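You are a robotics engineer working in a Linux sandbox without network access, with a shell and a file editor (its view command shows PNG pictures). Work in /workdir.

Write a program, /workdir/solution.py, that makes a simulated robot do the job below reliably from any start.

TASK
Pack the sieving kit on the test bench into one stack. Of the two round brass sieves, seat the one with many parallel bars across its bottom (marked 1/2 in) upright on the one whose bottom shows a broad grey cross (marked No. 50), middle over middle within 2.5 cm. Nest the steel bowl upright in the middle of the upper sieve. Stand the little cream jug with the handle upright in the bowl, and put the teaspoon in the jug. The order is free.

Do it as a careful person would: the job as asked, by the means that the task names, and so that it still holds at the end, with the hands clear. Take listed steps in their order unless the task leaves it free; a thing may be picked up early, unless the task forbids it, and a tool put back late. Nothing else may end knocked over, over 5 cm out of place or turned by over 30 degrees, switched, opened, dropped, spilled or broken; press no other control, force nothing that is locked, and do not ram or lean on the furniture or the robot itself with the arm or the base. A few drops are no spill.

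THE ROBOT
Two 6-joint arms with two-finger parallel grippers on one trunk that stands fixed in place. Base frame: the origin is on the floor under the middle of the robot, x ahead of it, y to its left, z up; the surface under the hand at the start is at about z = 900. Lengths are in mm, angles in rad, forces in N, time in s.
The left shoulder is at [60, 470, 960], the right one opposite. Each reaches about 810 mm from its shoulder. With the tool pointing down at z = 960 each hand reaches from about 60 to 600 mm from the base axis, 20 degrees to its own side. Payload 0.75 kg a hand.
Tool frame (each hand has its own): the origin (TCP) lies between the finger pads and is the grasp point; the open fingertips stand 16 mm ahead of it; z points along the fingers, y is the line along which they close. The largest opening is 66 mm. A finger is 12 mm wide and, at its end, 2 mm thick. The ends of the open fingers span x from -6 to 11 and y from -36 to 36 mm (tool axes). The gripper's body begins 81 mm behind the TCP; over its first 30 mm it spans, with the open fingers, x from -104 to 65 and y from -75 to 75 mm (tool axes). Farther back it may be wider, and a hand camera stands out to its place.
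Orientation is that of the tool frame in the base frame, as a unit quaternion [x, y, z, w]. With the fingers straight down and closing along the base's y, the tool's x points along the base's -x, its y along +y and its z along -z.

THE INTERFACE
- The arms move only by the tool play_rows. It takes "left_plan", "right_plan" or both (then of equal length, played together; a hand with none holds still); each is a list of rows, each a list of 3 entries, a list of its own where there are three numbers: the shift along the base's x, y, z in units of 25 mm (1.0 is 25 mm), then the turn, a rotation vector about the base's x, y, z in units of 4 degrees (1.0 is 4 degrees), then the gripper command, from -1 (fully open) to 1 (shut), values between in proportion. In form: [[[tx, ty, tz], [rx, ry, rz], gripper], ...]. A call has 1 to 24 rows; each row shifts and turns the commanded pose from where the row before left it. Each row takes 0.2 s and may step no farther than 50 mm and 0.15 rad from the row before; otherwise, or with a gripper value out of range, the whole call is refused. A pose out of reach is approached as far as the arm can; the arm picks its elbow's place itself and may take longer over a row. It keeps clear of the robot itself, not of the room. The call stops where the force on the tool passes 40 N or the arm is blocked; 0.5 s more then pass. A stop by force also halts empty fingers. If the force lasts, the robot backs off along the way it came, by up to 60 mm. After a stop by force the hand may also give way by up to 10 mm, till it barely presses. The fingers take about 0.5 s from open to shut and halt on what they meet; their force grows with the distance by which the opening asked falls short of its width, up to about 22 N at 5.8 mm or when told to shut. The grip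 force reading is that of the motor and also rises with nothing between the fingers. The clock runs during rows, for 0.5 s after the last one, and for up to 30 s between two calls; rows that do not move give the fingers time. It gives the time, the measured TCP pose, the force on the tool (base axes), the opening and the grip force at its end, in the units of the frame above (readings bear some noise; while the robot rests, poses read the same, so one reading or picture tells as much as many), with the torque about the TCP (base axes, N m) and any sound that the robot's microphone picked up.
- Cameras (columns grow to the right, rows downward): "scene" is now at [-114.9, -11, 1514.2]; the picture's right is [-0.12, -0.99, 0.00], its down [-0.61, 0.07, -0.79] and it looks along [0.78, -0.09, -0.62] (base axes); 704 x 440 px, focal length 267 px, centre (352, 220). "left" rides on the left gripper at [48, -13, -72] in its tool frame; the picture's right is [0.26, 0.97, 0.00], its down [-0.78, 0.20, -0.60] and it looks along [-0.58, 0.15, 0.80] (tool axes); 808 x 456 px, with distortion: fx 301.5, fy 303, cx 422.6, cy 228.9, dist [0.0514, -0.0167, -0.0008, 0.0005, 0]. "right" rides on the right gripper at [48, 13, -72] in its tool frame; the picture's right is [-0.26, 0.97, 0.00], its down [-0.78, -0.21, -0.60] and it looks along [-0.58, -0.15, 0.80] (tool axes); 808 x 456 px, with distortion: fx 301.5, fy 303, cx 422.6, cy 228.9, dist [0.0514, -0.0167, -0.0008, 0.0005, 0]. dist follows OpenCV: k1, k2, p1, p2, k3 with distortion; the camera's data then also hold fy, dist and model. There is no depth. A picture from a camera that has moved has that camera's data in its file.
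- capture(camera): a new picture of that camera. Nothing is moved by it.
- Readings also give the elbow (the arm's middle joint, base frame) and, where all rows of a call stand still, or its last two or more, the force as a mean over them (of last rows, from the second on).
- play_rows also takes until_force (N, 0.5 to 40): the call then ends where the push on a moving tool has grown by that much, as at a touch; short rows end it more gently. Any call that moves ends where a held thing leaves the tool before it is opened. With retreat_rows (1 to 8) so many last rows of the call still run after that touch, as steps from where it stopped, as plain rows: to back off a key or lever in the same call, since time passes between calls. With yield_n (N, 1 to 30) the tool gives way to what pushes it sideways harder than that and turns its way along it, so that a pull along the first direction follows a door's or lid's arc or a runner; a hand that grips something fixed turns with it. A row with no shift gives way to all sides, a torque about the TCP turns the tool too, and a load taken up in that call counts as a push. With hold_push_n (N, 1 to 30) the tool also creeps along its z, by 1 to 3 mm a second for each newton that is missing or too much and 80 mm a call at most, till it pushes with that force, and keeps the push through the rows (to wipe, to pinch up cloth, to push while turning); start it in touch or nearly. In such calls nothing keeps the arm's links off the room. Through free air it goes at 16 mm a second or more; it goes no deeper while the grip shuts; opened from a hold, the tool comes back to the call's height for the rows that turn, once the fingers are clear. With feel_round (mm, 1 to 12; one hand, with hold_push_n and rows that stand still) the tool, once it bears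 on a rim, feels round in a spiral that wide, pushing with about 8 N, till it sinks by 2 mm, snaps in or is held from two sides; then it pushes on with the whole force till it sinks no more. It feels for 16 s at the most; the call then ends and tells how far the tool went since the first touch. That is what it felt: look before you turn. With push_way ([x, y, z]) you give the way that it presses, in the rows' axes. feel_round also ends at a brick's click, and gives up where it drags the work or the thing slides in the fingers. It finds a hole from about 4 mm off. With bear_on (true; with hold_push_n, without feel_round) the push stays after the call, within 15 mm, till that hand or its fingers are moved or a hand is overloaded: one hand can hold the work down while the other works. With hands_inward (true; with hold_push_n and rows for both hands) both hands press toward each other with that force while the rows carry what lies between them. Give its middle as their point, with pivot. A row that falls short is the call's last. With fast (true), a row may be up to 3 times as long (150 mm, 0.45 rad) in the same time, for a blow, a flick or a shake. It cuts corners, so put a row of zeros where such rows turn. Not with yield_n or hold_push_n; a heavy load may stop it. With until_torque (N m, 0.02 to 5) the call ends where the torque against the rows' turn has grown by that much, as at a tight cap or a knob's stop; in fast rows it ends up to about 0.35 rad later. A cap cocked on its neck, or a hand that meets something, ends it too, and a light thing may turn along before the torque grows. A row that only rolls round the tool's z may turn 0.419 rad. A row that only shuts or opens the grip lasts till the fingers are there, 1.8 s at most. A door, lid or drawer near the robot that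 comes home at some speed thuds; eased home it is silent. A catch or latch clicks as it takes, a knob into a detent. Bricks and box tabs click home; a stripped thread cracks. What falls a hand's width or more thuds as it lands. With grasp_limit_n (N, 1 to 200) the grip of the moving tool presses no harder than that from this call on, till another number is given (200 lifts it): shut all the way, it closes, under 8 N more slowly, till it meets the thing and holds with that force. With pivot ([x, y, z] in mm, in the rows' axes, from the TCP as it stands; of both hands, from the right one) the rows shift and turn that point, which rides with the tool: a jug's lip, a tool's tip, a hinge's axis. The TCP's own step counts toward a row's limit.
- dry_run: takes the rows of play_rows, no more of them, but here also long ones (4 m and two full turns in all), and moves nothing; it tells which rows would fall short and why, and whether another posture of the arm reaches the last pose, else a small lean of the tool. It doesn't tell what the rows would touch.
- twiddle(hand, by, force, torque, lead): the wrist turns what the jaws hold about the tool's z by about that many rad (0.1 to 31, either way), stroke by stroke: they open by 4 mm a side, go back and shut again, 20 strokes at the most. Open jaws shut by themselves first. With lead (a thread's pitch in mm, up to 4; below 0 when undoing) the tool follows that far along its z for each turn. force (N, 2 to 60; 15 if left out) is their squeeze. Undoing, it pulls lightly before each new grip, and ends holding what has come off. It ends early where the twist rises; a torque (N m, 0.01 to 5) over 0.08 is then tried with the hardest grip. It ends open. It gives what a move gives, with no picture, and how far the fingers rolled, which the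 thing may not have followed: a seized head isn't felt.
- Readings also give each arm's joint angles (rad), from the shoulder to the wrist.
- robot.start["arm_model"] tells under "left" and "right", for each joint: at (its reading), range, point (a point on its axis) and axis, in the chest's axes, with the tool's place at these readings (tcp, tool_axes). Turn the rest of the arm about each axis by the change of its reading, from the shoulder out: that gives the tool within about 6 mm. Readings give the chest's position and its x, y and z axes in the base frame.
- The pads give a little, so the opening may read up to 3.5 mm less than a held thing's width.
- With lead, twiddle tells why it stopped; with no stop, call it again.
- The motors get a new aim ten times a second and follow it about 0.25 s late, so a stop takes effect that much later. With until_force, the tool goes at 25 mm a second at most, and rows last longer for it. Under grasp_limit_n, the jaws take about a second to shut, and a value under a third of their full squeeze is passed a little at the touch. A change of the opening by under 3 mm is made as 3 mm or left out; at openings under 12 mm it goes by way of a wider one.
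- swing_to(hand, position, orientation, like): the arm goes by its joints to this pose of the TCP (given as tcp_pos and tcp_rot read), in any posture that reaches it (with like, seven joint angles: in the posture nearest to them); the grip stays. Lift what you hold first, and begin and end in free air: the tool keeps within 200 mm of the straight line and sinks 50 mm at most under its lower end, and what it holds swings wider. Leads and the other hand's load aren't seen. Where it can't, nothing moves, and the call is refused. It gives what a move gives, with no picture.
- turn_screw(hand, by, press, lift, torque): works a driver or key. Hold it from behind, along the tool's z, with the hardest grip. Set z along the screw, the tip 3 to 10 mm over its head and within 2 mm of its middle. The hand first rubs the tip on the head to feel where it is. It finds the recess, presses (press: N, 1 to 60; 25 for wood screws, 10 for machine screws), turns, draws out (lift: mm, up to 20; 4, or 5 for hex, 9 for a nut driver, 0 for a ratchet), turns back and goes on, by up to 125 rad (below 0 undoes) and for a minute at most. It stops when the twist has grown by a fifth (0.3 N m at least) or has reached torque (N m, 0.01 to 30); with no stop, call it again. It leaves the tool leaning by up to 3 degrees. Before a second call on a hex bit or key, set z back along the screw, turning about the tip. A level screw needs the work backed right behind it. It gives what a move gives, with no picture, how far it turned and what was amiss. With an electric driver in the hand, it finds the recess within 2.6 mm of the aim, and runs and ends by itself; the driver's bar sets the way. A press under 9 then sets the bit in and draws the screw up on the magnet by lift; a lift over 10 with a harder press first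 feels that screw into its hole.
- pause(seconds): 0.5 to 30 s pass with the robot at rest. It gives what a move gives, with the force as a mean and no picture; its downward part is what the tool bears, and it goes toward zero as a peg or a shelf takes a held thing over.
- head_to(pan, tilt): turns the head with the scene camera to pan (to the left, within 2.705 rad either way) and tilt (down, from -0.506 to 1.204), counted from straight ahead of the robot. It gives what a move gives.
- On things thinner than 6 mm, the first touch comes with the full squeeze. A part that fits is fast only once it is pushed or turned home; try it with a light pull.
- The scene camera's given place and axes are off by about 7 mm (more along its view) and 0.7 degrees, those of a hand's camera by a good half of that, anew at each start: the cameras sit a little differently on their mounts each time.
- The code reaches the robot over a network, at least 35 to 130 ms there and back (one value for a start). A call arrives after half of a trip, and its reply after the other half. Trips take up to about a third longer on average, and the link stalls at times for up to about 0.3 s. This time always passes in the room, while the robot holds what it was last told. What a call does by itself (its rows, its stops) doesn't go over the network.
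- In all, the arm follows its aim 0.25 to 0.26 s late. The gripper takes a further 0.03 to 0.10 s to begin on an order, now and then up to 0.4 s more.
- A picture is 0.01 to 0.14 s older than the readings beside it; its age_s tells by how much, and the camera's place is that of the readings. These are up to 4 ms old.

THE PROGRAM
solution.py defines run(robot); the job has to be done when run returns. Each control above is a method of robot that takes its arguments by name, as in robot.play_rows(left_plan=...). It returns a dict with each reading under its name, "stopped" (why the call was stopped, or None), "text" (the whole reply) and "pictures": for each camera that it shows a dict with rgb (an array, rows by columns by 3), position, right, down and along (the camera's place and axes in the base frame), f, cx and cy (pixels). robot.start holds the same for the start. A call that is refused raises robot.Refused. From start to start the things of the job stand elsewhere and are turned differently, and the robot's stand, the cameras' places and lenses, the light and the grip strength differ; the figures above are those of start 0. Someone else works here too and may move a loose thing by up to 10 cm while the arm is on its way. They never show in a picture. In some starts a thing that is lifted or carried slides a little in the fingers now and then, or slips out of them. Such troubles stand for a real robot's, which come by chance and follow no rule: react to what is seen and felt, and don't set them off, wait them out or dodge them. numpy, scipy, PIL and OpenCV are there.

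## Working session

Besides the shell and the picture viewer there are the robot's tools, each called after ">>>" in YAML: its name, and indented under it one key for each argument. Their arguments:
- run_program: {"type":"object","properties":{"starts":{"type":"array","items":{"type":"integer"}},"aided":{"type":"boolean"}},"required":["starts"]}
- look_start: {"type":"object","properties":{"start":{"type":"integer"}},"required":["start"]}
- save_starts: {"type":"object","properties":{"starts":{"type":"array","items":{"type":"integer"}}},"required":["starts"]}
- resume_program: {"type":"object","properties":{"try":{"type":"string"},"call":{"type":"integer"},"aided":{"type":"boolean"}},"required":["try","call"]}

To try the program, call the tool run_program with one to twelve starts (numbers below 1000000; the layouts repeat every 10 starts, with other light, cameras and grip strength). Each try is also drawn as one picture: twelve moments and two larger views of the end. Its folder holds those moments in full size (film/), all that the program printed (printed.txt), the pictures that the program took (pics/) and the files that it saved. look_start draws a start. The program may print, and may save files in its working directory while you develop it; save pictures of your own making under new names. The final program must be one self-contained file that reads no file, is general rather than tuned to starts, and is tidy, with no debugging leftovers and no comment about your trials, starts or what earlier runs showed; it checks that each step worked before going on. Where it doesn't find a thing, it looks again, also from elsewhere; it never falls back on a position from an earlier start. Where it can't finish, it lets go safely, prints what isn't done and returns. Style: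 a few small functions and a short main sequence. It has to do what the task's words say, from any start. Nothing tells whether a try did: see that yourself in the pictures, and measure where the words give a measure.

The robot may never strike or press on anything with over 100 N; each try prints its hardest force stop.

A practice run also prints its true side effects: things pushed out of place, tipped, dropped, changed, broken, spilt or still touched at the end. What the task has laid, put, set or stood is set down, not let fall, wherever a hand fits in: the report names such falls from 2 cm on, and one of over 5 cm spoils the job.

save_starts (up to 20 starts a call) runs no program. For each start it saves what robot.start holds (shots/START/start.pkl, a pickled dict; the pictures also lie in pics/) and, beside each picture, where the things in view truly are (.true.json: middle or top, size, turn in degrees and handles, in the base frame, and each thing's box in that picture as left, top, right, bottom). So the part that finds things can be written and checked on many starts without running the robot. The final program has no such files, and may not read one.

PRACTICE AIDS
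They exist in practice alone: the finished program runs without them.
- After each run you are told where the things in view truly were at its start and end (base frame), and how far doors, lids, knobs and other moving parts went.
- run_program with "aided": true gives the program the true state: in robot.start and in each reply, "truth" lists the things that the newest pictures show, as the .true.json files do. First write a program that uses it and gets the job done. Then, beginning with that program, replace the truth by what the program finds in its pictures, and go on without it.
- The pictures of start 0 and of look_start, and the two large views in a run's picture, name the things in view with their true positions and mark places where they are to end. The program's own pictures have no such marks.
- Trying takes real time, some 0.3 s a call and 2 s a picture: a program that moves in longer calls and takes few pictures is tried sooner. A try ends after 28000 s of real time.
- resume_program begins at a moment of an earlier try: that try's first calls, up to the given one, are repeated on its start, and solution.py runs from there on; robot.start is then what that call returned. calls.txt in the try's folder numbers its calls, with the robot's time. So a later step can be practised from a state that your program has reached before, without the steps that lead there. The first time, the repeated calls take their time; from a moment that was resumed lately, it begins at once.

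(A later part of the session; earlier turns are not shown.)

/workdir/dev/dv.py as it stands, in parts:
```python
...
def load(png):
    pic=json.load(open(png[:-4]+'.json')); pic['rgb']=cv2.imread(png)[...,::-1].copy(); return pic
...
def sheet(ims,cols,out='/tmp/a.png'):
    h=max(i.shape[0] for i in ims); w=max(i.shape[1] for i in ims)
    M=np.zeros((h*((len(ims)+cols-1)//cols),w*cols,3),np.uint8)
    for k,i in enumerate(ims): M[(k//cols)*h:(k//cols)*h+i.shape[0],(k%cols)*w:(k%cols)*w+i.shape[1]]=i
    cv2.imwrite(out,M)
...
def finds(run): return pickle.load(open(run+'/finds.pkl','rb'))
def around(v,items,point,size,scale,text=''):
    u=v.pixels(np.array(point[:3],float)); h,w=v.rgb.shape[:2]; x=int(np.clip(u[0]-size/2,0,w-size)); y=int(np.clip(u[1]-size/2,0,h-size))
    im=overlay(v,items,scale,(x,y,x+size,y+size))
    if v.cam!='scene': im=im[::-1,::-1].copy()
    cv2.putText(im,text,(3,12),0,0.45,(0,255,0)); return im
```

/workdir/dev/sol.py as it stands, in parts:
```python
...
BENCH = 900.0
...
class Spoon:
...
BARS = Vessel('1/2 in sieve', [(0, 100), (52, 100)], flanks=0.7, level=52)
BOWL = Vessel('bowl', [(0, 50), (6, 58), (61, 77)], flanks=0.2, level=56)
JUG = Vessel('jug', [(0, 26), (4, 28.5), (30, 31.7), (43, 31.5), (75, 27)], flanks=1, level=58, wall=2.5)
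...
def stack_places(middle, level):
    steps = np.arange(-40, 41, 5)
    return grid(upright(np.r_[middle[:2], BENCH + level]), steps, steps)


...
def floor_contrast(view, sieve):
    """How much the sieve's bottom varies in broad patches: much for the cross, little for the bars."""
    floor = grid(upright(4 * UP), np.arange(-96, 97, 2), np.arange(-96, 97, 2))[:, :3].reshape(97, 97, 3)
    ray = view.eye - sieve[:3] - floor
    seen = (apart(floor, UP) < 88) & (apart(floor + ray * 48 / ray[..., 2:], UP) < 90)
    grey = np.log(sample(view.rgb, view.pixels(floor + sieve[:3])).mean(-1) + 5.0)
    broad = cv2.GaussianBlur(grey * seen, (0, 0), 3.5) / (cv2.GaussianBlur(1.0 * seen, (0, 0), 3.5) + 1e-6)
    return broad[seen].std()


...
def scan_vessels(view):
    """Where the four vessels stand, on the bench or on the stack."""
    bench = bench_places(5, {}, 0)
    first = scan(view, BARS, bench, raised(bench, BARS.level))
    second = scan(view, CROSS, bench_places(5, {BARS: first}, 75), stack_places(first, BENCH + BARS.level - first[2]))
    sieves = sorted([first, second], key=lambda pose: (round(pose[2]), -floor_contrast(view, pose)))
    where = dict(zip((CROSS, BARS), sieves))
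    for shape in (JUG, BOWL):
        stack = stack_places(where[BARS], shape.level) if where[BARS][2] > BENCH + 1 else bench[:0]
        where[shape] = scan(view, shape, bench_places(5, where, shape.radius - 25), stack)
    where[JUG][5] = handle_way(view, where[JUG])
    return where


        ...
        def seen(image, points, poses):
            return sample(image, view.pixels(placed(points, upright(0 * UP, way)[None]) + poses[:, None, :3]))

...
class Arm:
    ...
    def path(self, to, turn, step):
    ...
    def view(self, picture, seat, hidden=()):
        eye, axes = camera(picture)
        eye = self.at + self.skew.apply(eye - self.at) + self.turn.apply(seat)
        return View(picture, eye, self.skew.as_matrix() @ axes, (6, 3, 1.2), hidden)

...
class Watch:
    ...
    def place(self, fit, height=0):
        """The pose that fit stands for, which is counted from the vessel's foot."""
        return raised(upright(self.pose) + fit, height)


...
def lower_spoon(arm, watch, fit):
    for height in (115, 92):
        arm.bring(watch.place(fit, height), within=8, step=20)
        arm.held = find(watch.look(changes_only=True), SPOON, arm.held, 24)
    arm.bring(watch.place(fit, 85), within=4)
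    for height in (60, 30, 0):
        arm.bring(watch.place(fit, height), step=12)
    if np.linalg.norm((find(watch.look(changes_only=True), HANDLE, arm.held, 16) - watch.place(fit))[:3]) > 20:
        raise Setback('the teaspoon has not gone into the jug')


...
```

View /workdir/runs/016_start0/film.png

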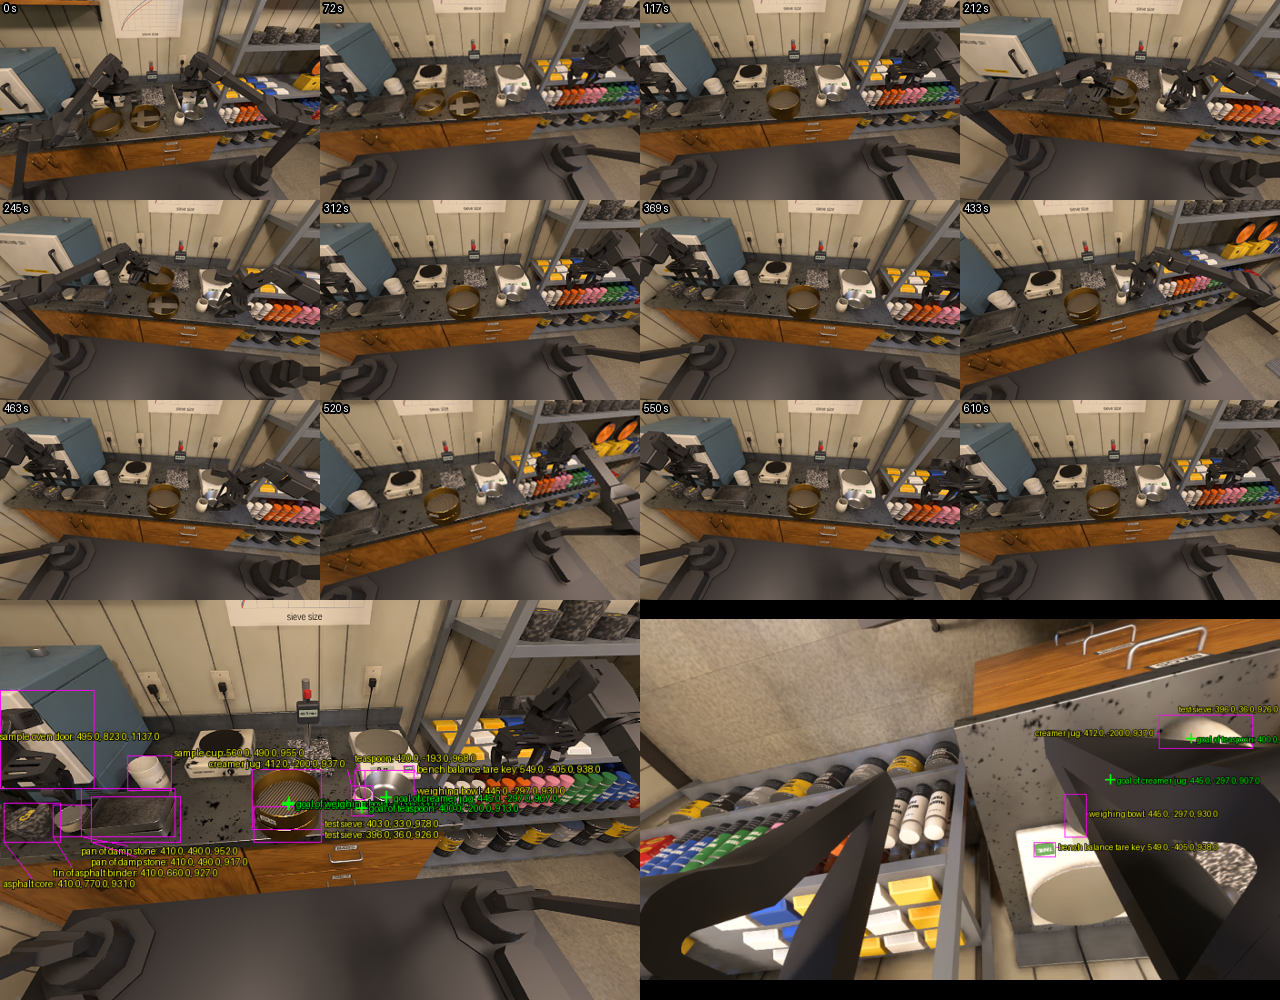

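```bash
cd /workdir/runs; for s in 0 1 3; do echo "-- $s"; grep -E "scan .*bowl" 016_start$s/notes.txt | cut -c1-140 | sed 's/lean \[0 0 0\]//' | head -8; done; echo; awk '/#247 /{exit} /#228 /{f=1} f' 016_start0/notes.txt | cut -c1-150; echo; grep -h stands 016_start*/notes.txt | cut -c1-170
```

```text
-- 0
    scan ['s4'] bowl q0.40 [ 453 -297  900]   ERR [8 0 0] true [ 445 -297  900] tilt 0 yaw 0.0
    scan ['s50'] bowl q0.42 [ 453 -297  900]   ERR [8 0 0] true [ 445 -297  900] tilt 0 yaw 0.0
    scan ['s83'] bowl q0.59 [363  37 956]   ERR [-82 334  56] true [ 445 -297  900] tilt 0 yaw 0.0
    scan ['s102'] bowl q0.58 [367  29 956]   ERR [-78 326  56] true [ 445 -297  900] tilt 0 yaw 0.0
    scan ['s123'] bowl q0.59 [366  35 956]   ERR [-79 332  56] true [ 445 -297  900] tilt 0 yaw 0.0
    scan ['s202'] bowl q0.63 [393  75 956]   ERR [-52 372  56] true [ 445 -297  900] tilt 0 yaw 0.0
    scan ['s235'] bowl q0.60 [363  42 956]   ERR [-82 339  56] true [ 445 -297  900] tilt 0 yaw 0.0
    scan ['s254'] bowl q0.58 [365  41 956]   ERR [-80 338  56] true [ 445 -297  900] tilt 0 yaw 0.0
-- 1
    scan ['s4'] bowl q0.66 [ 400 -368  900]   ERR [0 9 0] true [ 400 -377  900] tilt 0 yaw -115.0
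    scan ['s49'] bowl q0.66 [ 401 -368  900]   ERR [1 9 0] true [ 400 -377  900] tilt 0 yaw -115.0
    scan ['s82'] bowl q0.66 [ 401 -368  900]   ERR [1 9 0] true [ 400 -377  900] tilt 0 yaw -115.0
    scan ['s113'] bowl q0.70 [432  37 956]   ERR [5 9 0] true [427  28 956] tilt 0 yaw -83.0
    scan ['s133'] bowl q0.67 [434  37 956]   ERR [7 9 0] true [427  28 956] tilt 0 yaw -83.0
    scan ['s172'] bowl q0.66 [431  38 956]   ERR [4 9 0] true [427  29 956] tilt 0 yaw -83.0
-- 3
    scan ['s4'] bowl q0.44 [ 465 -304  900]   ERR [20 -7  0] true [ 445 -297  900] tilt 0 yaw 0.0
    scan ['s65'] bowl q0.47 [ 465 -305  900]   ERR [20 -8  0] true [ 445 -297  900] tilt 0 yaw 0.0
    scan ['s98'] bowl q0.45 [ 465 -305  900]   ERR [20 -8  0] true [ 445 -297  900] tilt 0 yaw 0.0
    scan ['s131'] bowl q0.58 [483  -2 956]   ERR [19 -1  0] true [464  -1 956] tilt 0 yaw 10.0
    scan ['s165'] bowl q0.58 [483  -2 956]   ERR [19 -1  0] true [464  -1 956] tilt 0 yaw 10.0

 #228 l d [0 0 0] at [340 107 978] F [1 0 3] gap 26.2  
 #229 l d [ 0  0 30] at [339 108 997] F [-4  6 -8] gap 26.2  
 #230 l d [ 0  0 55] at [ 340  105 1056] F [-7 10 -8] gap 26.2  
== survey []
 #231 l d [ 0  0 34] at [ 340  104 1096] F [-11  16 -11] gap 26.2  
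 #232 l d [-90 366  64] at [ 255  472 1162] F [7 1 2] gap 66.0  
 #233 r d [  -1 -276   32] at [ 248 -468 1161] F [ -7   1 -12] gap 65.6  
    scan ['s235'] 1/2 in sieve q0.71 [402  41 952]  lean [0 0 0] ERR [5 7 0] true [397  34 952] tilt 0 yaw -122.0
    scan ['s235'] No. 50 sieve q0.62 [405  43 900]  lean [0 0 0] ERR [9 7 0] true [396  36 900] tilt 0 yaw 4.0
    scan ['s235'] jug q0.77 [ 409 -198  900]  lean [0 0 0] ERR [10  2  0] true [ 398 -200  900] tilt 0 yaw 0.0
    scan ['s235'] bowl q0.60 [363  42 956]  lean [0 0 0] ERR [-82 339  56] true [ 445 -297  900] tilt 0 yaw 0.0
== stack ['left', 'right', 'bowl', '1/2 in sieve']
 #236 r d [ -2 277 -31] at [ 249 -195 1128] F [-5 -8 -9] gap 65.6  
    find ['s237'] 1/2 in sieve q0.71 [402  41 952] d[0 0 0] lean [0 0 0] ERR [5 7 0] true [397  34 952] tilt 0 yaw -122.0
    find ['r238'] 1/2 in sieve q0.70 [400  29 947] d[ -2 -12  -5] lean [-1  0  0] ERR [ 3 -5 -5] true [397  34 952] tilt 0 yaw -122.0
    plan ((0, -74, 53), array([   0., -100., -100.]))
 #239 l d [ 124 -348   13] at [ 366  151 1174] F [-16  19 -22] gap 66.0  
 #240 l d [ 11 -25 -48] at [ 376  126 1123] F [  9 -11  11] gap 66.0  
    find ['l241'] bowl q0.63 [391  51 978] d[28  9 22] lean [-3 -2  0] ERR [-54 348  79] true [ 445 -297  900] tilt 0 yaw 0.0
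 #242 l d [-92 -49   0] at [ 286   72 1113] F [  7 -19   9] gap 36.0  
 #243 l d [-2  4  9] at [ 285   75 1121] F [ 4 -8 -1] gap 36.0  
 #244 l d [ 16  -2 -51] at [ 298   77 1074] F [  7 -18   7] gap 36.0  
 #245 l d [ 10  -4 -25] at [ 307   75 1064] F [ 1 -2  6] gap 36.0  
 #246 l d [  7  -4 -37] at [ 314   72 1026] F [-1  2  3] gap 36.0  

    stands ['s46', 'l47'] teaspoon q0.64 [ 428 -197  977]  lean [-103   54   63] ERR [11  2  6] true [ 420 -193  968] tilt 72 yaw -145.0
    stands ['s45', 'l46'] teaspoon q0.45 [ 381 -209  966]  lean [-103   21  106] ERR [-6 13 -4] true [ 388 -215  968] tilt 73 yaw -129.0
    stands ['s61', 'l62'] teaspoon q0.64 [ 427 -184  962]  lean [  66  -30 -140] ERR [ 5  1 -4] true [ 420 -191  968] tilt 73 yaw -136.0
```

```bash
cd /workdir/runs; awk '/#11[0-9] /{f=1} f' 016_start1/notes.txt | cut -c1-170 | grep -v "scan"; echo; awk '/#2[0-9] /{f=1} /#56 /{exit} f' 016_start3/notes.txt | cut -c1-170
```

```text
 #110 l d [  6 218  28] at [ 248  468 1160] F [ -7  -2 -12] gap 65.5  
 #111 r d [-111 -482   74] at [ 254 -471 1171] F [ 2  1 -8] gap 66.0  
== stack ['right', 'left', 'jug', 'bowl']
 #114 l d [   1 -219  -31] at [ 252  253 1133] F [0 0 6] gap 65.5  
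    find ['s115'] bowl q0.70 [431  37 956] d[0 0 0] lean [0 0 0] ERR [4 9 1] true [427  28 956] tilt 0 yaw -83.0
    find ['l116'] bowl q0.70 [432  34 955] d[ 0 -3 -1] lean [ 0 -1  0] ERR [ 5  6 -1] true [427  28 956] tilt 0 yaw -83.0
    plan ((2, 0, 60), array([45., 80., 50.]))
 #117 r d [ 106  181 -118] at [ 353 -293 1056] F [-7  0 -2] gap 66.0  
 #118 r d [  6   2 -52] at [ 361 -292 1008] F [ 1 -1  6] gap 66.0  
    find ['r119'] jug q0.60 [ 366 -229  901] d[ -6 -11   1] lean [  1  -1 305] ERR [-1 -4  2] true [ 368 -225  900] tilt 0 yaw 3.0
 #120 r d [-4 25 -9] at [ 358 -268  999] F [ 1 -1  6] gap 66.0  
    find ['r121'] jug q0.58 [ 364 -229  900] d[ 0  1 -1] lean [ -1   0 305] ERR [-4 -5  0] true [ 368 -225  900] tilt 0 yaw 3.0
 #122 r d [ 1 10 -7] at [ 358 -257  991] F [ 1 -2  6] gap 66.0  
 #123 r d [  4  15 -15] at [ 362 -241  976] F [ 2 -1  6] gap 66.0  
 #124 r d [  3  15 -16] at [ 364 -227  959] F [-2 -3  5] gap 66.0  
 #125 r d [0 0 0] at [ 364 -227  959] F [-3 -2  4] gap 61.0  
 #126 r d [  0   0 150] at [ 364 -226 1029] F [-4 -1 -2] gap 0.0 the held thing left the tool; the commanded pose is now the  
!! SETBACK ('stopped in row 6 (right hand): the held thing left the tool; the commanded pose is now the measured one',)
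Looking again: stopped in row 6 (right hand): the held thing left the tool; the commanded pose is now the measured one
== survey []
 #127 l d [ -2 218  29] at [ 248  469 1162] F [ -7   0 -11] gap 65.5  
== let_go ['right']
 #128 r d [0 0 0] at [ 364 -226 1029] F [ 0 -1  0] gap 22.1  
 #129 r d [ 0  0 30] at [ 365 -226 1048] F [ 1  0 -9] gap 22.1  
 #130 r d [-1  0 56] at [ 366 -224 1104] F [ 1  2 -9] gap 22.1  
 #131 r d [-116 -245   56] at [ 248 -469 1174] F [ -7   0 -12] gap 66.0  
== stack ['right', 'left', 'jug', 'bowl']
 #134 l d [   3 -220  -33] at [ 252  254 1132] F [0 0 7] gap 65.5  
    find ['s135'] bowl q0.67 [434  37 956] d[0 0 0] lean [0 0 0] ERR [7 9 1] true [427  28 956] tilt 0 yaw -83.0
    find ['l136'] bowl q0.71 [423  40 953] d[-11   3  -3] lean [1 0 0] ERR [-4 12 -2] true [427  28 956] tilt 0 yaw -83.0
    plan ((2, 0, 60), array([45., 40., 50.]))
 #137 r d [  65  204 -120] at [ 314 -269 1059] F [ 0 -1  7] gap 66.0  
 #138 r d [  0   3 -54] at [ 314 -265 1005] F [ 2 -2  7] gap 66.0  
    find ['r139'] jug q0.63 [ 361 -231  897] d[-11 -13  -3] lean [-2  0 15] ERR [-4 -7 -3] true [ 365 -224  900] tilt 0 yaw 17.0
 #140 r d [19 13 -8] at [ 329 -255  989] F [-7 -7 -3] gap 66.0  
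    find ['r141'] jug q0.60 [ 363 -228  898] d[2 0 0] lean [ 0  1 15] ERR [-2 -4 -2] true [ 365 -224  900] tilt 0 yaw 17.0
 #142 r d [12  8  1] at [ 341 -247  990] F [-9 -9 -2] gap 66.0  
 #143 r d [ 12  11 -16] at [ 352 -235  975] F [-9 -8 -1] gap 66.0  
 #144 r d [ 13   9 -16] at [ 365 -226  958] F [-9 -8 -1] gap 66.0  
 #145 r d [0 0 0] at [ 366 -226  958] F [-6 -7  1] gap 63.4  
 #146 r d [  0   0 152] at [ 371 -222 1096] F [  0   3 -11] gap 63.4  
 #147 r d [-5 -4 14] at [ 367 -226 1111] F [  3   1 -10] gap 63.4  
 #148 r d [ 64 263   0] at [ 431   34 1117] F [-15 -22 -13] gap 61.7  
    find ['s149', 'l150'] bowl q0.58 [434  37 956] d[0 0 0] lean [0 0 0] ERR [7 9 1] true [427  28 956] tilt 0 yaw -83.0
!! SETBACK ('the jug is not where it was expected',)
    find ['s149', 'l150'] jug q0.20 [ 450   29 1055] d[20 -3 -2] lean [ 5  0 25] ERR [21 -6 -3] true [ 429   35 1058] tilt 2 yaw 25.0
Lifting again: the jug is not where it was expected
 #151 r d [ 0  0 -7] at [ 432   36 1112] F [5 6 7] gap 61.7  
 #152 l d [-1 -3  1] at [ 251  250 1128] F [ -6   7 -10] gap 65.5  
    find ['s153'] bowl q0.54 [434  36 956] d[ 0 -1  0] lean [0 0 0] ERR [7 8 1] true [427  28 956] tilt 0 yaw -83.0
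    find ['l154'] bowl q0.66 [428  33 953] d[-6 -3 -3] lean [ 0 -1  0] ERR [ 1  5 -3] true [427  28 956] tilt 0 yaw -83.0
 #155 r d [0 0 0] at [ 428   35 1110] F [-16 -21 -14] gap 61.7  
    find ['s156', 'l157'] bowl q0.59 [434  37 956] d[0 0 0] lean [0 0 0] ERR [7 9 1] true [427  28 956] tilt 0 yaw -83.0
    find ['s156', 'l157'] jug q0.21 [ 445   28 1049] d[20 -5 -1] lean [ 3  1 25] ERR [20 -8 -3] true [ 425   36 1052] tilt 1 yaw 25.0
 #158 r d [-18   9 -30] at [ 412   44 1083] F [4 5 5] gap 61.7  
 #159 r d [ -2   0 -35] at [ 411   45 1041] F [ 6 10  4] gap 61.7  
    find ['s160', 'l161'] bowl q0.47 [434  36 956] d[ 0 -1  0] lean [0 0 0] ERR [7 8 1] true [427  28 956] tilt 0 yaw -83.0
    find ['s160', 'l161'] jug q0.21 [424  40 978] d[-5  6 -2] lean [-4  1 25] ERR [16 -5 -2] true [408  45 980] tilt 3 yaw 25.0
 #162 r d [  3 -11  -6] at [ 412   38 1019] F [13 22  1] gap 61.7  
 #163 r PUSH 3.4s [0 0 0] at [ 412   37 1019] F [ 8 14  8] gap 61.7  
    find ['s164', 'l165'] bowl q0.42 [433  37 956] d[-1  2  0] lean [0 0 0] ERR [6 8 1] true [427  29 956] tilt 0 yaw -83.0
    find ['s164', 'l165'] jug q0.23 [429  32 954] d[ 2 -4 -3] lean [ 0  0 25] ERR [21 -6 -6] true [409  38 960] tilt 0 yaw 25.0
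== let_go ['right']
 #166 r d [0 0 0] at [ 412   35 1015] F [5 8 4] gap 66.0  
 #167 r d [ 0  0 30] at [ 411   34 1030] F [-4 -7 -8] gap 66.0  
 #168 r d [ 0  0 60] at [ 413   38 1086] F [-2 -4 -9] gap 66.0  
== survey []
 #169 l d [ -1 221  30] at [ 250  468 1159] F [ -8   0 -11] gap 65.5  
 #170 r d [-163 -508   72] at [ 252 -470 1181] F [ 2  0 -9] gap 66.0  

 #20 r d [0 0 0] at [ 393 -115  916] F [-1 -2  5] gap 6.7  
 #21 r d [  0   0 130] at [ 391 -114 1022] F [-1 -1 -8] gap 6.7  
 #22 r d [ 1 -1 23] at [ 392 -113 1044] F [-1  1 -8] gap 6.7  
 #23 r d [ 29 -79  97] at [ 427 -192 1153] F [13  6  5] gap 6.7  
 #24 r d [ 1 -3  4] at [ 427 -196 1158] F [14  5  5] gap 6.7  
 #25 r d [ -5   1 -13] at [ 421 -193 1146] F [13  6  4] gap 6.7  
    find ['s26', 'l27'] jug q0.75 [ 419 -206  900] d[0 0 0] lean [ 0  0 15] ERR [20 -6  1] true [ 398 -200  900] tilt 0 yaw 0.0
    find ['s26', 'l27'] teaspoon q0.31 [ 440 -197 1121] d[16 -6 27] lean [  65  -38 -119] ERR [11 -1  4] true [ 426 -201 1119] tilt 78 yaw -139.0
 #28 r d [-14   3 -51] at [ 408 -192 1099] F [14  2  2] gap 6.7  
    find ['s29', 'l30'] jug q0.74 [ 419 -206  900] d[0 0 0] lean [ 0  0 15] ERR [20 -6  0] true [ 398 -200  900] tilt 0 yaw 0.0
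    find ['s29', 'l30'] teaspoon q0.39 [ 433 -197 1071] d[ 5 -2 -3] lean [  67  -41 -121] ERR [13 -1  2] true [ 416 -201 1071] tilt 81 yaw -151.0
 #31 r d [-6  3 -8] at [ 402 -190 1091] F [12  4  1] gap 6.7  
 #32 r d [  1   1 -24] at [ 398 -190 1076] F [0 3 6] gap 6.7  
 #33 r d [  5   1 -39] at [ 402 -189 1036] F [1 3 7] gap 6.7  
 #34 r d [  0   0 -29] at [ 404 -190 1006] F [1 1 6] gap 6.7  
    find ['s35', 'l36'] jug q0.66 [ 419 -206  900] d[0 0 0] lean [ 0  0 15] ERR [20 -6  1] true [ 398 -200  900] tilt 0 yaw 0.0
    find ['s35', 'l36'] teaspoon q0.44 [ 447 -196  982] d[19 -1  5] lean [  69  -42 -114] ERR [28  0  8] true [ 415 -202  975] tilt 80 yaw -148.0
!! SETBACK ('the teaspoon has not gone into the jug',)
Lifting again: the teaspoon has not gone into the jug
 #37 r d [ 0  0 53] at [ 402 -188 1042] F [ 1 -1 -8] gap 6.7  
 #38 r d [ 2 -3 17] at [ 404 -190 1057] F [ 1 -1 -9] gap 6.7  
 #39 l d [-1  1  3] at [ 289   37 1122] F [  9 -15   9] gap 65.9  
    find ['s40'] jug q0.73 [ 419 -205  900] d[0 1 0] lean [ 0  0 15] ERR [20 -5  1] true [ 398 -200  900] tilt 0 yaw 0.0
    find ['l41'] jug q0.60 [ 401 -196  879] d[-18   9 -21] lean [-3  0 15] ERR [  2   4 -21] true [ 398 -200  900] tilt 0 yaw 0.0
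 #42 r d [-2  1 63] at [ 405 -189 1121] F [ 0  2 -9] gap 6.7  
    find ['s43', 'l44'] jug q0.73 [ 419 -205  900] d[0 0 0] lean [ 0  0 15] ERR [20 -5  1] true [ 398 -200  900] tilt 0 yaw 0.0
    find ['s43', 'l44'] teaspoon q0.40 [ 424 -191 1097] d[-5  2  4] lean [  67  -41 -122] ERR [ 9 -1  5] true [ 411 -196 1093] tilt 81 yaw -151.0
 #45 r d [  2  -2 -27] at [ 404 -190 1113] F [0 2 6] gap 6.7  
 #46 r d [  3  -1 -19] at [ 407 -192 1094] F [1 3 5] gap 6.7  
    find ['s47', 'l48'] jug q0.73 [ 418 -205  900] d[0 0 0] lean [ 0  0 15] ERR [20 -5  0] true [ 398 -200  900] tilt 0 yaw 0.0
    find ['s47', 'l48'] teaspoon q0.33 [ 430 -196 1065] d[ 4 -3 -5] lean [  67  -41 -119] ERR [11 -2  1] true [ 415 -200 1065] tilt 81 yaw -147.0
 #49 r d [-2  3 -1] at [ 404 -191 1086] F [-10  -4  -3] gap 6.7  
 #50 r d [0 3 6] at [ 404 -188 1091] F [-9 -4 -3] gap 6.7  
 #51 r d [  1  -1 -24] at [ 404 -186 1075] F [2 0 6] gap 6.7  
 #52 r d [  0  -3 -37] at [ 406 -190 1038] F [2 2 6] gap 6.7  
 #53 r d [ -2   2 -30] at [ 405 -190 1008] F [2 0 5] gap 6.7  
    find ['s54', 'l55'] jug q0.69 [ 418 -205  900] d[0 0 0] lean [ 0  0 15] ERR [20 -5  0] true [ 398 -200  900] tilt 0 yaw 0.0
    find ['s54', 'l55'] teaspoon q0.47 [ 443 -195  982] d[16 -1  4] lean [  68  -41 -119] ERR [25 -1  6] true [ 415 -200  977] tilt 79 yaw -152.0
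== let_go ['right']
```

```bash
cd /workdir; cat dev/dv.py; cat dev/refit.py; ls runs/016_start0 | head -20; ls runs/016_start0/pics | head
```

```text
import sys; sys.path.insert(0,'/workdir/dev')
import numpy as np, cv2, json, pickle, glob, os
def load(png):
    pic=json.load(open(png[:-4]+'.json')); pic['rgb']=cv2.imread(png)[...,::-1].copy(); return pic
class Spy:
    """records the lines that a match draws"""
    def __init__(s,v): s.v=v; s.L=[]
    def __getattr__(s,k): return getattr(s.v,k)
    def along(s,lines,level): s.L.append(s.v.pixels(lines)); return s.v.along(lines,level)
def overlay(v,items,scale=2,box=None,text=''):
    im=cv2.resize(np.clip(v.rgb,0,255).astype(np.uint8)[...,::-1],None,fx=scale,fy=scale,interpolation=cv2.INTER_CUBIC)
    for k,(shape,pose) in enumerate(items):
        s=Spy(v); shape.match(s,np.array([pose],float),2)
        for L in s.L:
            for u,w in L.reshape(-1,2):
                if abs(u)<3000 and abs(w)<3000: cv2.circle(im,(int(round((u+.5)*scale-.5)),int(round((w+.5)*scale-.5))),1,[(0,255,0),(0,0,255),(255,255,0),(255,0,255),(0,255,255)][k%5],-1)
    if box is not None: im=im[int(box[1]*scale):int(box[3]*scale),int(box[0]*scale):int(box[2]*scale)].copy()
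    cv2.putText(im,text,(3,12),0,0.45,(0,255,0))
    return im
def sheet(ims,cols,out='/tmp/a.png'):
    h=max(i.shape[0] for i in ims); w=max(i.shape[1] for i in ims)
    M=np.zeros((h*((len(ims)+cols-1)//cols),w*cols,3),np.uint8)
    for k,i in enumerate(ims): M[(k//cols)*h:(k//cols)*h+i.shape[0],(k%cols)*w:(k%cols)*w+i.shape[1]]=i
    cv2.imwrite(out,M)
_M={}
def png(run,n):
    if run not in _M:
        L=pickle.load(open(run+'/log.pkl','rb')); ns=[i for i,c in enumerate(L) if c[0]=='capture']
        fs=sorted(f for f in glob.glob(run+'/pics/*.png') if not os.path.basename(f).startswith('000'))
        assert len(ns)==len(fs),(len(ns),len(fs)); _M[run]=dict(zip(ns,fs))
    return _M[run][n]
def view(run,d):
    import sol
    v=sol.View(load(png(run,d['n'])),d['eye'],d['axes'],d['blurs'],d['hidden']); v.n=d['n']; v.cam=d['cam']; return v
def finds(run): return pickle.load(open(run+'/finds.pkl','rb'))
def around(v,items,point,size,scale,text=''):
    u=v.pixels(np.array(point[:3],float)); h,w=v.rgb.shape[:2]; x=int(np.clip(u[0]-size/2,0,w-size)); y=int(np.clip(u[1]-size/2,0,h-size))
    im=overlay(v,items,scale,(x,y,x+size,y+size))
    if v.cam!='scene': im=im[::-1,::-1].copy()
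    cv2.putText(im,text,(3,12),0,0.45,(0,255,0)); return im
"""re-run the logged finds of some runs with the present sol.py"""
import sys,numpy as np
sys.path.insert(0,'/workdir/dev'); import dv,sol
sh={s.name:s for s in(sol.CROSS,sol.BARS,sol.BOWL,sol.JUG,sol.SPOON)}
key=sys.argv[1]
for d in sys.argv[2:]:
    for f in dv.finds(d):
        if f['kind']!='find' or key not in f['shape']: continue
        V=[dv.view(d,v) for v in f['views']]; s=sh[f['shape']]; s.least=-1
        if s is sol.SPOON and f['k'].get('rise')==0.5: s=sol.HANDLE
        p=sol.find(V,s,f['guess'],**f['k']); t=f['truth'][0]
        print(d[5:8],[v.cam[0]+str(v.n) for v in V],'err',(p[:3]-t).round(),np.degrees(p[3:5]).round(),'q',[round(float(s.match(v,p[None],2)[0]),2) for v in V],'was',(f['pose'][:3]-t).round(),np.degrees(f['pose'][3:5]).round(),round(f['q'],2))
calls.txt
film
film.png
finds.pkl
log.pkl
notes.txt
pics
printed.txt
solution.py
v004s.jpg
v006s.jpg
v007l.jpg
v011r.jpg
v015r.jpg
v027s.jpg
v028l.jpg
v031s.jpg
v032l.jpg
v039s.jpg
v040l.jpg
000_left.json
000_left.png
000_right.json
000_right.png
000_scene.json
000_scene.png
005_scene.json
005_scene.png
008_scene.json
008_scene.png
```

```bash
cd /workdir; cat > dev/t10.py <<'EOF'
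import sys,glob,numpy as np
sys.path.insert(0,'/workdir/dev'); import dv,sol
ims=[]
for d in sys.argv[1:]:
    F=dv.finds(d); seen=set()
    for i,f in enumerate(F):
        if f['kind']=='scan' and f['shape']=='bowl':
            sv=[g for g in F[i-3:i] if 'sieve' in g['shape']]; top=max(sv,key=lambda g:g['pose'][2])
            if top['pose'][2]<901: continue
            has=f['truth'][0][2]>930
            if (has,) in seen and not has and len(seen)>2: continue
            seen.add((has,)); seen.add(i)
            v=dv.view(d,f['views'][0]); print(d,v.n,has,round(sol.floor_contrast(v,top['pose']),2),round(f['q'],2))
            ims.append(dv.around(v,[],top['pose'][:3]+[0,0,30],90,2.5,'%s %d'%(d[-6:],v.n)))
dv.sheet(ims,5)
EOF
python3 dev/t10.py runs/016_start0 runs/016_start1 runs/016_start3
python3 - <<'EOF'
import sys,numpy as np
sys.path.insert(0,'/workdir/dev'); import dv,sol
d='runs/016_start1'; ims=[]
for f in dv.finds(d):
    if f['shape']=='jug' and len(f['views'])==2 and f['views'][0]['n']>140:
        for vd in f['views']:
            v=dv.view(d,vd); ims.append(dv.around(v,[(sol.JUG,f['pose'])],f['pose'][:3]+[0,0,40],75 if v.cam=='scene' else 200,4 if v.cam=='scene' else 1.5,str(v.n)))
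dv.sheet(ims[::2]+ims[1::2],4,'/tmp/b.png')
EOF
```

```text
runs/016_start0 83 False 0.07 0.59
runs/016_start0 102 False 0.06 0.58
runs/016_start1 82 False 0.06 0.66
runs/016_start1 113 True 0.44 0.7
runs/016_start1 133 True 0.45 0.67
runs/016_start1 172 True 0.47 0.66
runs/016_start3 98 False 0.07 0.45
runs/016_start3 131 True 0.45 0.58
runs/016_start3 165 True 0.5 0.58
```

View /tmp/a.png

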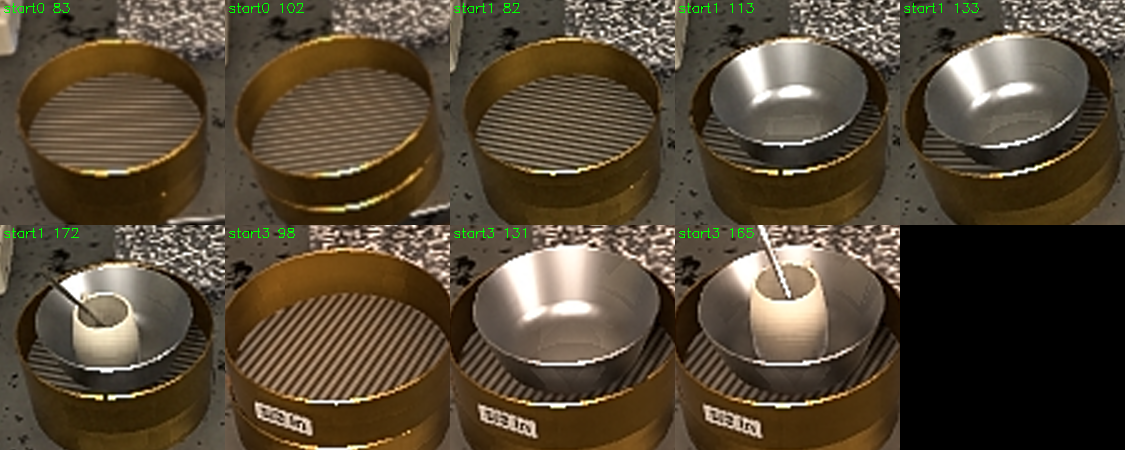

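View /tmp/b.png

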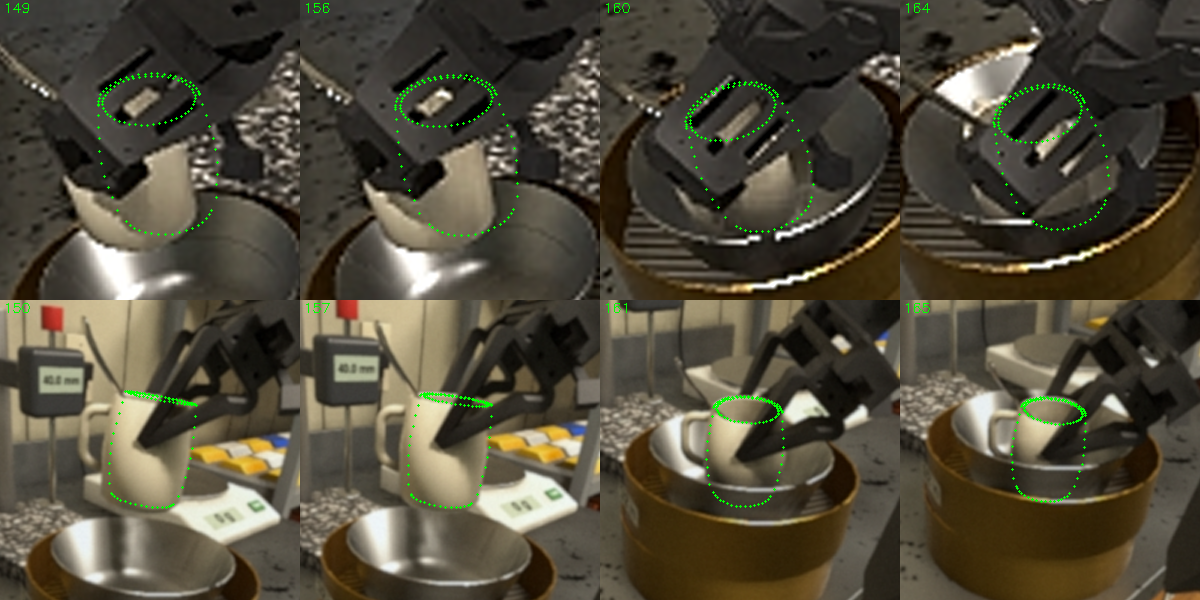

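```bash
cd /workdir; python3 - <<'EOF'
p='dev/sol.py'; s=open(p).read()
s=s.replace('''    for shape in (JUG, BOWL):
        stack = stack_places(where[BARS], shape.level) if where[BARS][2] > BENCH + 1 else bench[:0]
''','''    filled = where[BARS][2] > BENCH + 1 and floor_contrast(view, where[BARS]) > 0.2
    for shape in (JUG, BOWL):
        stack = stack_places(where[BARS], shape.level) if filled else bench[:0]
''')
s=s.replace('''"""How much the sieve's bottom varies in broad patches: much for the cross, little for the bars."""''','''"""How much the sieve's bottom varies in broad patches: much for the cross or the bowl, little for bare bars."""''')
s=s.replace("arm.held, 16) - watch.place(fit))[:3]) > 20:","arm.held, 16) - watch.place(fit))[:3]) > 25:")
open(p,'w').write(s)
EOF
cat > dev/digest.py <<'EOF'
"""short digest of runs: final geometry from the last truth + worst things"""
import sys,pickle,numpy as np
for d in sys.argv[1:]:
    L=pickle.load(open(d+'/log.pkl','rb')); T=[c[2]['truth'] for c in L if c[2].get('truth') and c[0]=='capture' and c[1]['camera']=='scene']
    if not T: print(d,'no truth'); continue
    T=T[-1]; g=lambda k:[t for t in T if k in t['name']]
    sv=sorted(g('sieve'),key=lambda t:t['centre'][2]); c=lambda t:np.array(t['centre'],float)
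    try:
        b,j,s=g('weighing bowl')[0],g('jug')[0],g('teaspoon')[0]; ja=c(j)[:2]-13.5*np.array([np.cos(np.radians(j['yaw'])),np.sin(np.radians(j['yaw']))])
        print(d[5:],'calls',len(L),'sieve',(c(sv[1])-c(sv[0])).round(),'bowl',(c(b)-c(sv[1])).round(),'jug',(ja-c(b)[:2]).round(),round(c(j)[2]),'spoon',(c(s)-np.r_[ja,c(j)[2]]).round(),'tilts',[t['tilt'] for t in(sv[1],b,j,s)])
    except IndexError: print(d,'missing')
EOF
python3 dev/digest.py runs/016*
```

```text
016_start0 calls 426 sieve [ 7. -3. 52.] bowl [  42. -330.  -48.] jug [-46.  97.] 937 spoon [22.  7. 31.] tilts [0, 0, 0, 72]
016_start1 calls 173 sieve [-5. -1. 52.] bowl [2. 0. 8.] jug [-17.   9.] 997 spoon [ 8. 14. 25.] tilts [0, 0, 0, 58]
016_start3 calls 166 sieve [-7. -3. 52.] bowl [10. -4.  8.] jug [1. 5.] 997 spoon [16.  3. 25.] tilts [0, 0, 0, 58]
```

>>> run_program:
  starts: [2,4,5,6,7,8,9]
  aided: true

```text
start 2: the program ran to its end; ended at 248 s after 167 calls; force stops 0; side effects: none; picture: runs/017_start2/film.png
truly, at the start (base frame, mm): test sieve middle [480.0, 210.0, 926.0], turned 0.0 degrees; test sieve middle [442.0, -18.0, 926.0], turned -85.0 degrees; weighing bowl middle [438.0, -396.0, 930.0], turned 172.0 degrees; creamer jug middle [394.0, -242.0, 937.0], turned 98.0 degrees; teaspoon middle [460.0, -165.0, 907.0], turned 0.0 degrees; pan of damp stone middle [460.0, 440.0, 952.0], turned -87.0 degrees; pan of damp stone middle [460.0, 440.0, 917.0], turned -90.0 degrees; tin of asphalt binder middle [460.0, 610.0, 927.0], turned 0.0 degrees; asphalt core middle [460.0, 720.0, 931.0], turned 0.0 degrees; sample oven door middle [545.0, 773.0, 1137.0], turned to 0.0 degrees (shut 0.0, open 110.0); sample cup middle [610.0, 440.0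, 955.0], turned 0.0 degrees; sample oven power switch middle [556.0, 665.0, 957.0], turned to -12.0 degrees (shut -12.0, open 12.0); bench balance tare key middle [599.0, -455.0, 938.0], slid to -0.0 (shut 0.0, open 3.0)
truly, at the end (base frame, mm): test sieve middle [436.0, -17.0, 978.0], turned -50.0 degrees; test sieve middle [442.0, -18.0, 926.0], turned -85.0 degrees; weighing bowl middle [440.0, -18.0, 986.0], turned -174.0 degrees; creamer jug middle [435.0, -9.0, 997.0], turned 106.0 degrees; teaspoon middle [452.0, -13.0, 1022.0], turned -158.0 degrees; pan of damp stone middle [460.0, 440.0, 952.0], turned -87.0 degrees; pan of damp stone middle [460.0, 440.0, 917.0], turned -90.0 degrees; tin of asphalt binder middle [460.0, 610.0, 927.0], turned 0.0 degrees; asphalt core middle [460.0, 720.0, 931.0], turned 0.0 degrees; sample oven power switch middle [556.0, 665.0, 957.0], turned to -12.0 degrees (shut -12.0, open 12.0); sample cup middle [610.0, 440.0, 955.0], turned 0.0 degrees; sample oven door middle [545.0, 773.0, 1137.0], turned to 0.0 degrees (shut 0.0, open 110.0); bench balance tare key middle [599.0, -455.0, 938.0], slid to -0.0 (shut 0.0, open 3.0)
truly, parts that move: sample oven door turns from 0 (shut) to 110 (open) degrees: 0 at the start, 0 to 0 on the way, 0 at the end; sample oven power switch turns from -12 (shut) to 12 (open) degrees: -12 at the start, -12 to -12 on the way, -12 at the end; bench balance tare key slides from 0 (shut) to 3 (open) mm: -0 at the start, -0 to -0 on the way, -0 at the end; gauge plunger slides from 0 (shut) to 75 (open) mm: -0 at the start, -0 to -0 on the way, -0 at the end; hot plate dial turns from 0 (shut) to 140 (open) degrees: 0 at the start, 0 to 0 on the way, 0 at the end; bags drawer slides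 from 0 (shut) to 368 (open) mm: 0 at the start, 0 to 0 on the way, 0 at the end
['#125 the fingers missed the jug']

start 4: the simulator could not run this start; take another

start 5: the simulator could not run this start; take another

start 6: the simulator could not run this start; take another

start 7: the program ran to its end; ended at 520 s after 322 calls; force stops 1, the hardest at 48 N; side effects: none; picture: runs/017_start7/film.png
truly, at the start (base frame, mm): test sieve middle [455.0, 266.0, 926.0], turned 178.0 degrees; test sieve middle [484.0, 40.0, 926.0], turned 89.0 degrees; weighing bowl middle [452.0, -395.0, 930.0], turned 92.0 degrees; creamer jug middle [465.0, -216.0, 937.0], turned 4.0 degrees; teaspoon middle [460.0, -115.0, 907.0], turned 0.0 degrees; pan of damp stone middle [460.0, 490.0, 952.0], turned -87.0 degrees; pan of damp stone middle [460.0, 490.0, 917.0], turned -90.0 degrees; tin of asphalt binder middle [460.0, 660.0, 927.0], turned 0.0 degrees; sample cup middle [610.0, 490.0, 955.0], turned 0.0 degrees; asphalt core middle [460.0, 770.0, 931.0], turned 0.0 degrees; bench balance tare key middle [599.0, -405.0, 938.0], slid to -0.0 (shut 0.0, open 3.0); sample oven door middle [545.0, 823.0, 1137.0], turned to 0.0 degrees (shut 0.0, open 110.0); gauge plunger middle [705.0, -50.0, 1093.0], slid to -0.0 (shut 0.0, open 75.0)
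truly, at the end (base frame, mm): test sieve middle [482.0, 42.0, 978.0], turned 155.0 degrees; test sieve middle [484.0, 40.0, 926.0], turned 89.0 degrees; weighing bowl middle [489.0, -370.0, 930.0], turned 113.0 degrees; creamer jug middle [465.0, -216.0, 937.0], turned 4.0 degrees; teaspoon middle [463.0, -99.0, 907.0], turned 20.0 degrees; pan of damp stone middle [460.0, 490.0, 952.0], turned -87.0 degrees; pan of damp stone middle [460.0, 490.0, 917.0], turned -90.0 degrees; sample cup middle [610.0, 490.0, 955.0], turned 0.0 degrees; bench balance tare key middle [599.0, -405.0, 938.0], slid to -0.0 (shut 0.0, open 3.0)
truly, parts that move: bench balance tare key slides from 0 (shut) to 3 (open) mm: -0 at the start, -0 to -0 on the way, -0 at the end; sample oven door turns from 0 (shut) to 110 (open) degrees: 0 at the start, 0 to 0 on the way, 0 at the end; gauge plunger slides from 0 (shut) to 75 (open) mm: -0 at the start, -0 to -0 on the way, -0 at the end; hot plate dial turns from 0 (shut) to 140 (open) degrees: 0 at the start, 0 to 0 on the way, 0 at the end; bags drawer slides from 0 (shut) to 368 (open) mm: 0 at the start, 0 to 0 on the way, 0 at the end; sample oven power switch turns from -12 (shut) to 12 (open) degrees: -12 at the start, -12 to -12 on the way, -12 at the end
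['#23 the fingers missed the teaspoon', '#51 the fingers missed the teaspoon', '#65 the teaspoon has been moved', '#76 the teaspoon has been moved', '#101 the fingers missed the teaspoon', '#102 ng left the tool; the commanded pose is now the measured one', '#116 the teaspoon has been moved', '#127 the 1/2 in sieve has been moved', '#137 the 1/2 in sieve has been moved', '#148 the 1/2 in sieve has been moved', '#158 the 1/2 in sieve has been moved', '#168 the 1/2 in sieve has been moved', '#182  after the stop); the commanded pose is now the measured one', '#237 the bowl is not where it was expected', '#244 the bowl is not where it was expected', '#251 the bowl is not where it was expected', '#258 the bowl is not where it was expected', '#262 the 1/2 in sieve would not take the thing', '#289 the bowl is not where it was expected', '#296 the bowl is not where it was expected', '#303 the bowl is not where it was expected', '#310 the bowl is not where it was expected', '#314 the 1/2 in sieve would not take the thing']

start 8: the program ran to its end; ended at 481 s after 282 calls; force stops 2, the hardest at 40 N; side effects: none; picture: runs/017_start8/film.png
truly, at the start (base frame, mm): test sieve middle [422.0, 214.0, 926.0], turned -94.0 degrees; test sieve middle [395.0, -25.0, 926.0], turned -95.0 degrees; weighing bowl middle [389.0, -426.0, 930.0], turned -84.0 degrees; creamer jug middle [412.0, -250.0, 937.0], turned 0.0 degrees; teaspoon middle [410.0, -165.0, 907.0], turned 0.0 degrees; pan of damp stone middle [410.0, 440.0, 952.0], turned -87.0 degrees; pan of damp stone middle [410.0, 440.0, 917.0], turned -90.0 degrees; tin of asphalt binder middle [410.0, 610.0, 927.0], turned 0.0 degrees; sample cup middle [560.0, 440.0, 955.0], turned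 0.0 degrees; sample oven power switch middle [506.0, 665.0, 957.0], turned to -12.0 degrees (shut -12.0, open 12.0); sample oven door middle [495.0, 773.0, 1137.0], turned to 0.0 degrees (shut 0.0, open 110.0); asphalt core middle [410.0, 720.0, 931.0], turned 0.0 degrees; bench balance tare key middle [549.0, -455.0, 938.0], slid to -0.0 (shut 0.0, open 3.0); gauge plunger middle [655.0, -100.0, 1093.0], slid to -0.0 (shut 0.0, open 75.0)
truly, at the end (base frame, mm): test sieve middle [423.0, -20.0, 978.0], turned -118.0 degrees; test sieve middle [430.0, -37.0, 926.0], turned -94.0 degrees; weighing bowl middle [432.0, -18.0, 986.0], turned -65.0 degrees; creamer jug middle [435.0, -14.0, 997.0], turned 19.0 degrees; teaspoon middle [410.0, -165.0, 907.0], turned 0.0 degrees; pan of damp stone middle [410.0, 440.0, 952.0], turned -87.0 degrees; pan of damp stone middle [410.0, 440.0, 917.0], turned -90.0 degrees; tin of asphalt binder middle [410.0, 610.0, 927.0], turned 0.0 degrees; asphalt core middle [410.0, 720.0, 931.0], turned 0.0 degrees; sample cup middle [560.0, 440.0, 955.0], turned 0.0 degrees; bench balance tare key middle [549.0, -455.0, 938.0], slid to -0.0 (shut 0.0, open 3.0); sample oven power switch middle [506.0, 665.0, 957.0], turned to -12.0 degrees (shut -12.0, open 12.0); sample oven door middle [495.0, 773.0, 1137.0], turned to 0.0 degrees (shut 0.0, open 110.0)
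truly, parts that move: sample oven power switch turns from -12 (shut) to 12 (open) degrees: -12 at the start, -12 to -12 on the way, -12 at the end; sample oven door turns from 0 (shut) to 110 (open) degrees: 0 at the start, 0 to 0 on the way, 0 at the end; bench balance tare key slides from 0 (shut) to 3 (open) mm: -0 at the start, -0 to -0 on the way, -0 at the end; gauge plunger slides from 0 (shut) to 75 (open) mm: -0 at the start, -0 to -0 on the way, -0 at the end; hot plate dial turns from 0 (shut) to 140 (open) degrees: 0 at the start, 0 to 0 on the way, 0 at the end; bags drawer slides from 0 (shut) to 368 (open) mm: 0 at the start, 0 to 0 on the way, 0 at the end
['#10 the teaspoon has been moved', '#26  after the stop); the commanded pose is now the measured one', '#37 the teaspoon has been moved', '#48 the teaspoon has been moved', '#64  after the stop); the commanded pose is now the measured one', '#75 the teaspoon has been moved', '#124 the fingers missed the bowl', '#186 the 1/2 in sieve is not where it was expected', '#193 the No. 50 sieve has been moved', '#208 the 1/2 in sieve does not sit in the middle', '#223 the 1/2 in sieve does not sit in the middle', '#227 the No. 50 sieve would not take the thing', '#260 the jug is not where it was expected']

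start 9: the program ran to its end; ended at 267 s after 174 calls; force stops 0; side effects: none; picture: runs/017_start9/film.png
truly, at the start (base frame, mm): test sieve middle [515.0, 219.0, 926.0], turned -3.0 degrees; test sieve middle [492.0, -19.0, 926.0], turned -82.0 degrees; weighing bowl middle [458.0, -425.0, 930.0], turned 93.0 degrees; creamer jug middle [462.0, -250.0, 937.0], turned 0.0 degrees; teaspoon middle [460.0, -165.0, 907.0], turned 0.0 degrees; pan of damp stone middle [460.0, 440.0, 952.0], turned -87.0 degrees; pan of damp stone middle [460.0, 440.0, 917.0], turned -90.0 degrees; tin of asphalt binder middle [460.0, 610.0, 927.0], turned 0.0 degrees; sample oven door middle [545.0, 773.0, 1137.0], turned to 0.0 degrees (shut 0.0, open 110.0); asphalt core middle [460.0, 720.0, 931.0], turned 0.0 degrees; sample cup middle [610.0, 440.0, 955.0], turned 0.0 degrees; sample oven power switch middle [556.0, 665.0, 957.0], turned to -12.0 degrees (shut -12.0, open 12.0); bench balance tare key middle [599.0, -455.0, 938.0], slid to -0.0 (shut 0.0, open 3.0)
truly, at the end (base frame, mm): test sieve middle [492.0, -21.0, 978.0], turned -34.0 degrees; test sieve middle [492.0, -19.0, 926.0], turned -82.0 degrees; weighing bowl middle [492.0, -17.0, 986.0], turned 116.0 degrees; creamer jug middle [499.0, -17.0, 997.0], turned 18.0 degrees; teaspoon middle [497.0, -9.0, 1022.0], turned -130.0 degrees; pan of damp stone middle [460.0, 440.0, 952.0], turned -87.0 degrees; pan of damp stone middle [460.0, 440.0, 917.0], turned -90.0 degrees; tin of asphalt binder middle [460.0, 610.0, 927.0], turned 0.0 degrees; asphalt core middle [460.0, 720.0, 931.0], turned 0.0 degrees; sample oven power switch middle [556.0, 665.0, 957.0], turned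 to -12.0 degrees (shut -12.0, open 12.0); sample oven door middle [545.0, 773.0, 1137.0], turned to 0.0 degrees (shut 0.0, open 110.0); sample cup middle [610.0, 440.0, 955.0], turned 0.0 degrees; bench balance tare key middle [599.0, -455.0, 938.0], slid to -0.0 (shut 0.0, open 3.0)
truly, parts that move: sample oven door turns from 0 (shut) to 110 (open) degrees: 0 at the start, 0 to 0 on the way, 0 at the end; sample oven power switch turns from -12 (shut) to 12 (open) degrees: -12 at the start, -12 to -12 on the way, -12 at the end; bench balance tare key slides from 0 (shut) to 3 (open) mm: -0 at the start, -0 to -0 on the way, -0 at the end; gauge plunger slides from 0 (shut) to 75 (open) mm: -0 at the start, -0 to -0 on the way, -0 at the end; hot plate dial turns from 0 (shut) to 140 (open) degrees: 0 at the start, 0 to 0 on the way, 0 at the end; bags drawer slides from 0 (shut) to 368 (open) mm: 0 at the start, 0 to 0 on the way, 0 at the end
['#136 the jug is not where it was expected', '#151 the jug is not where it was expected']
```

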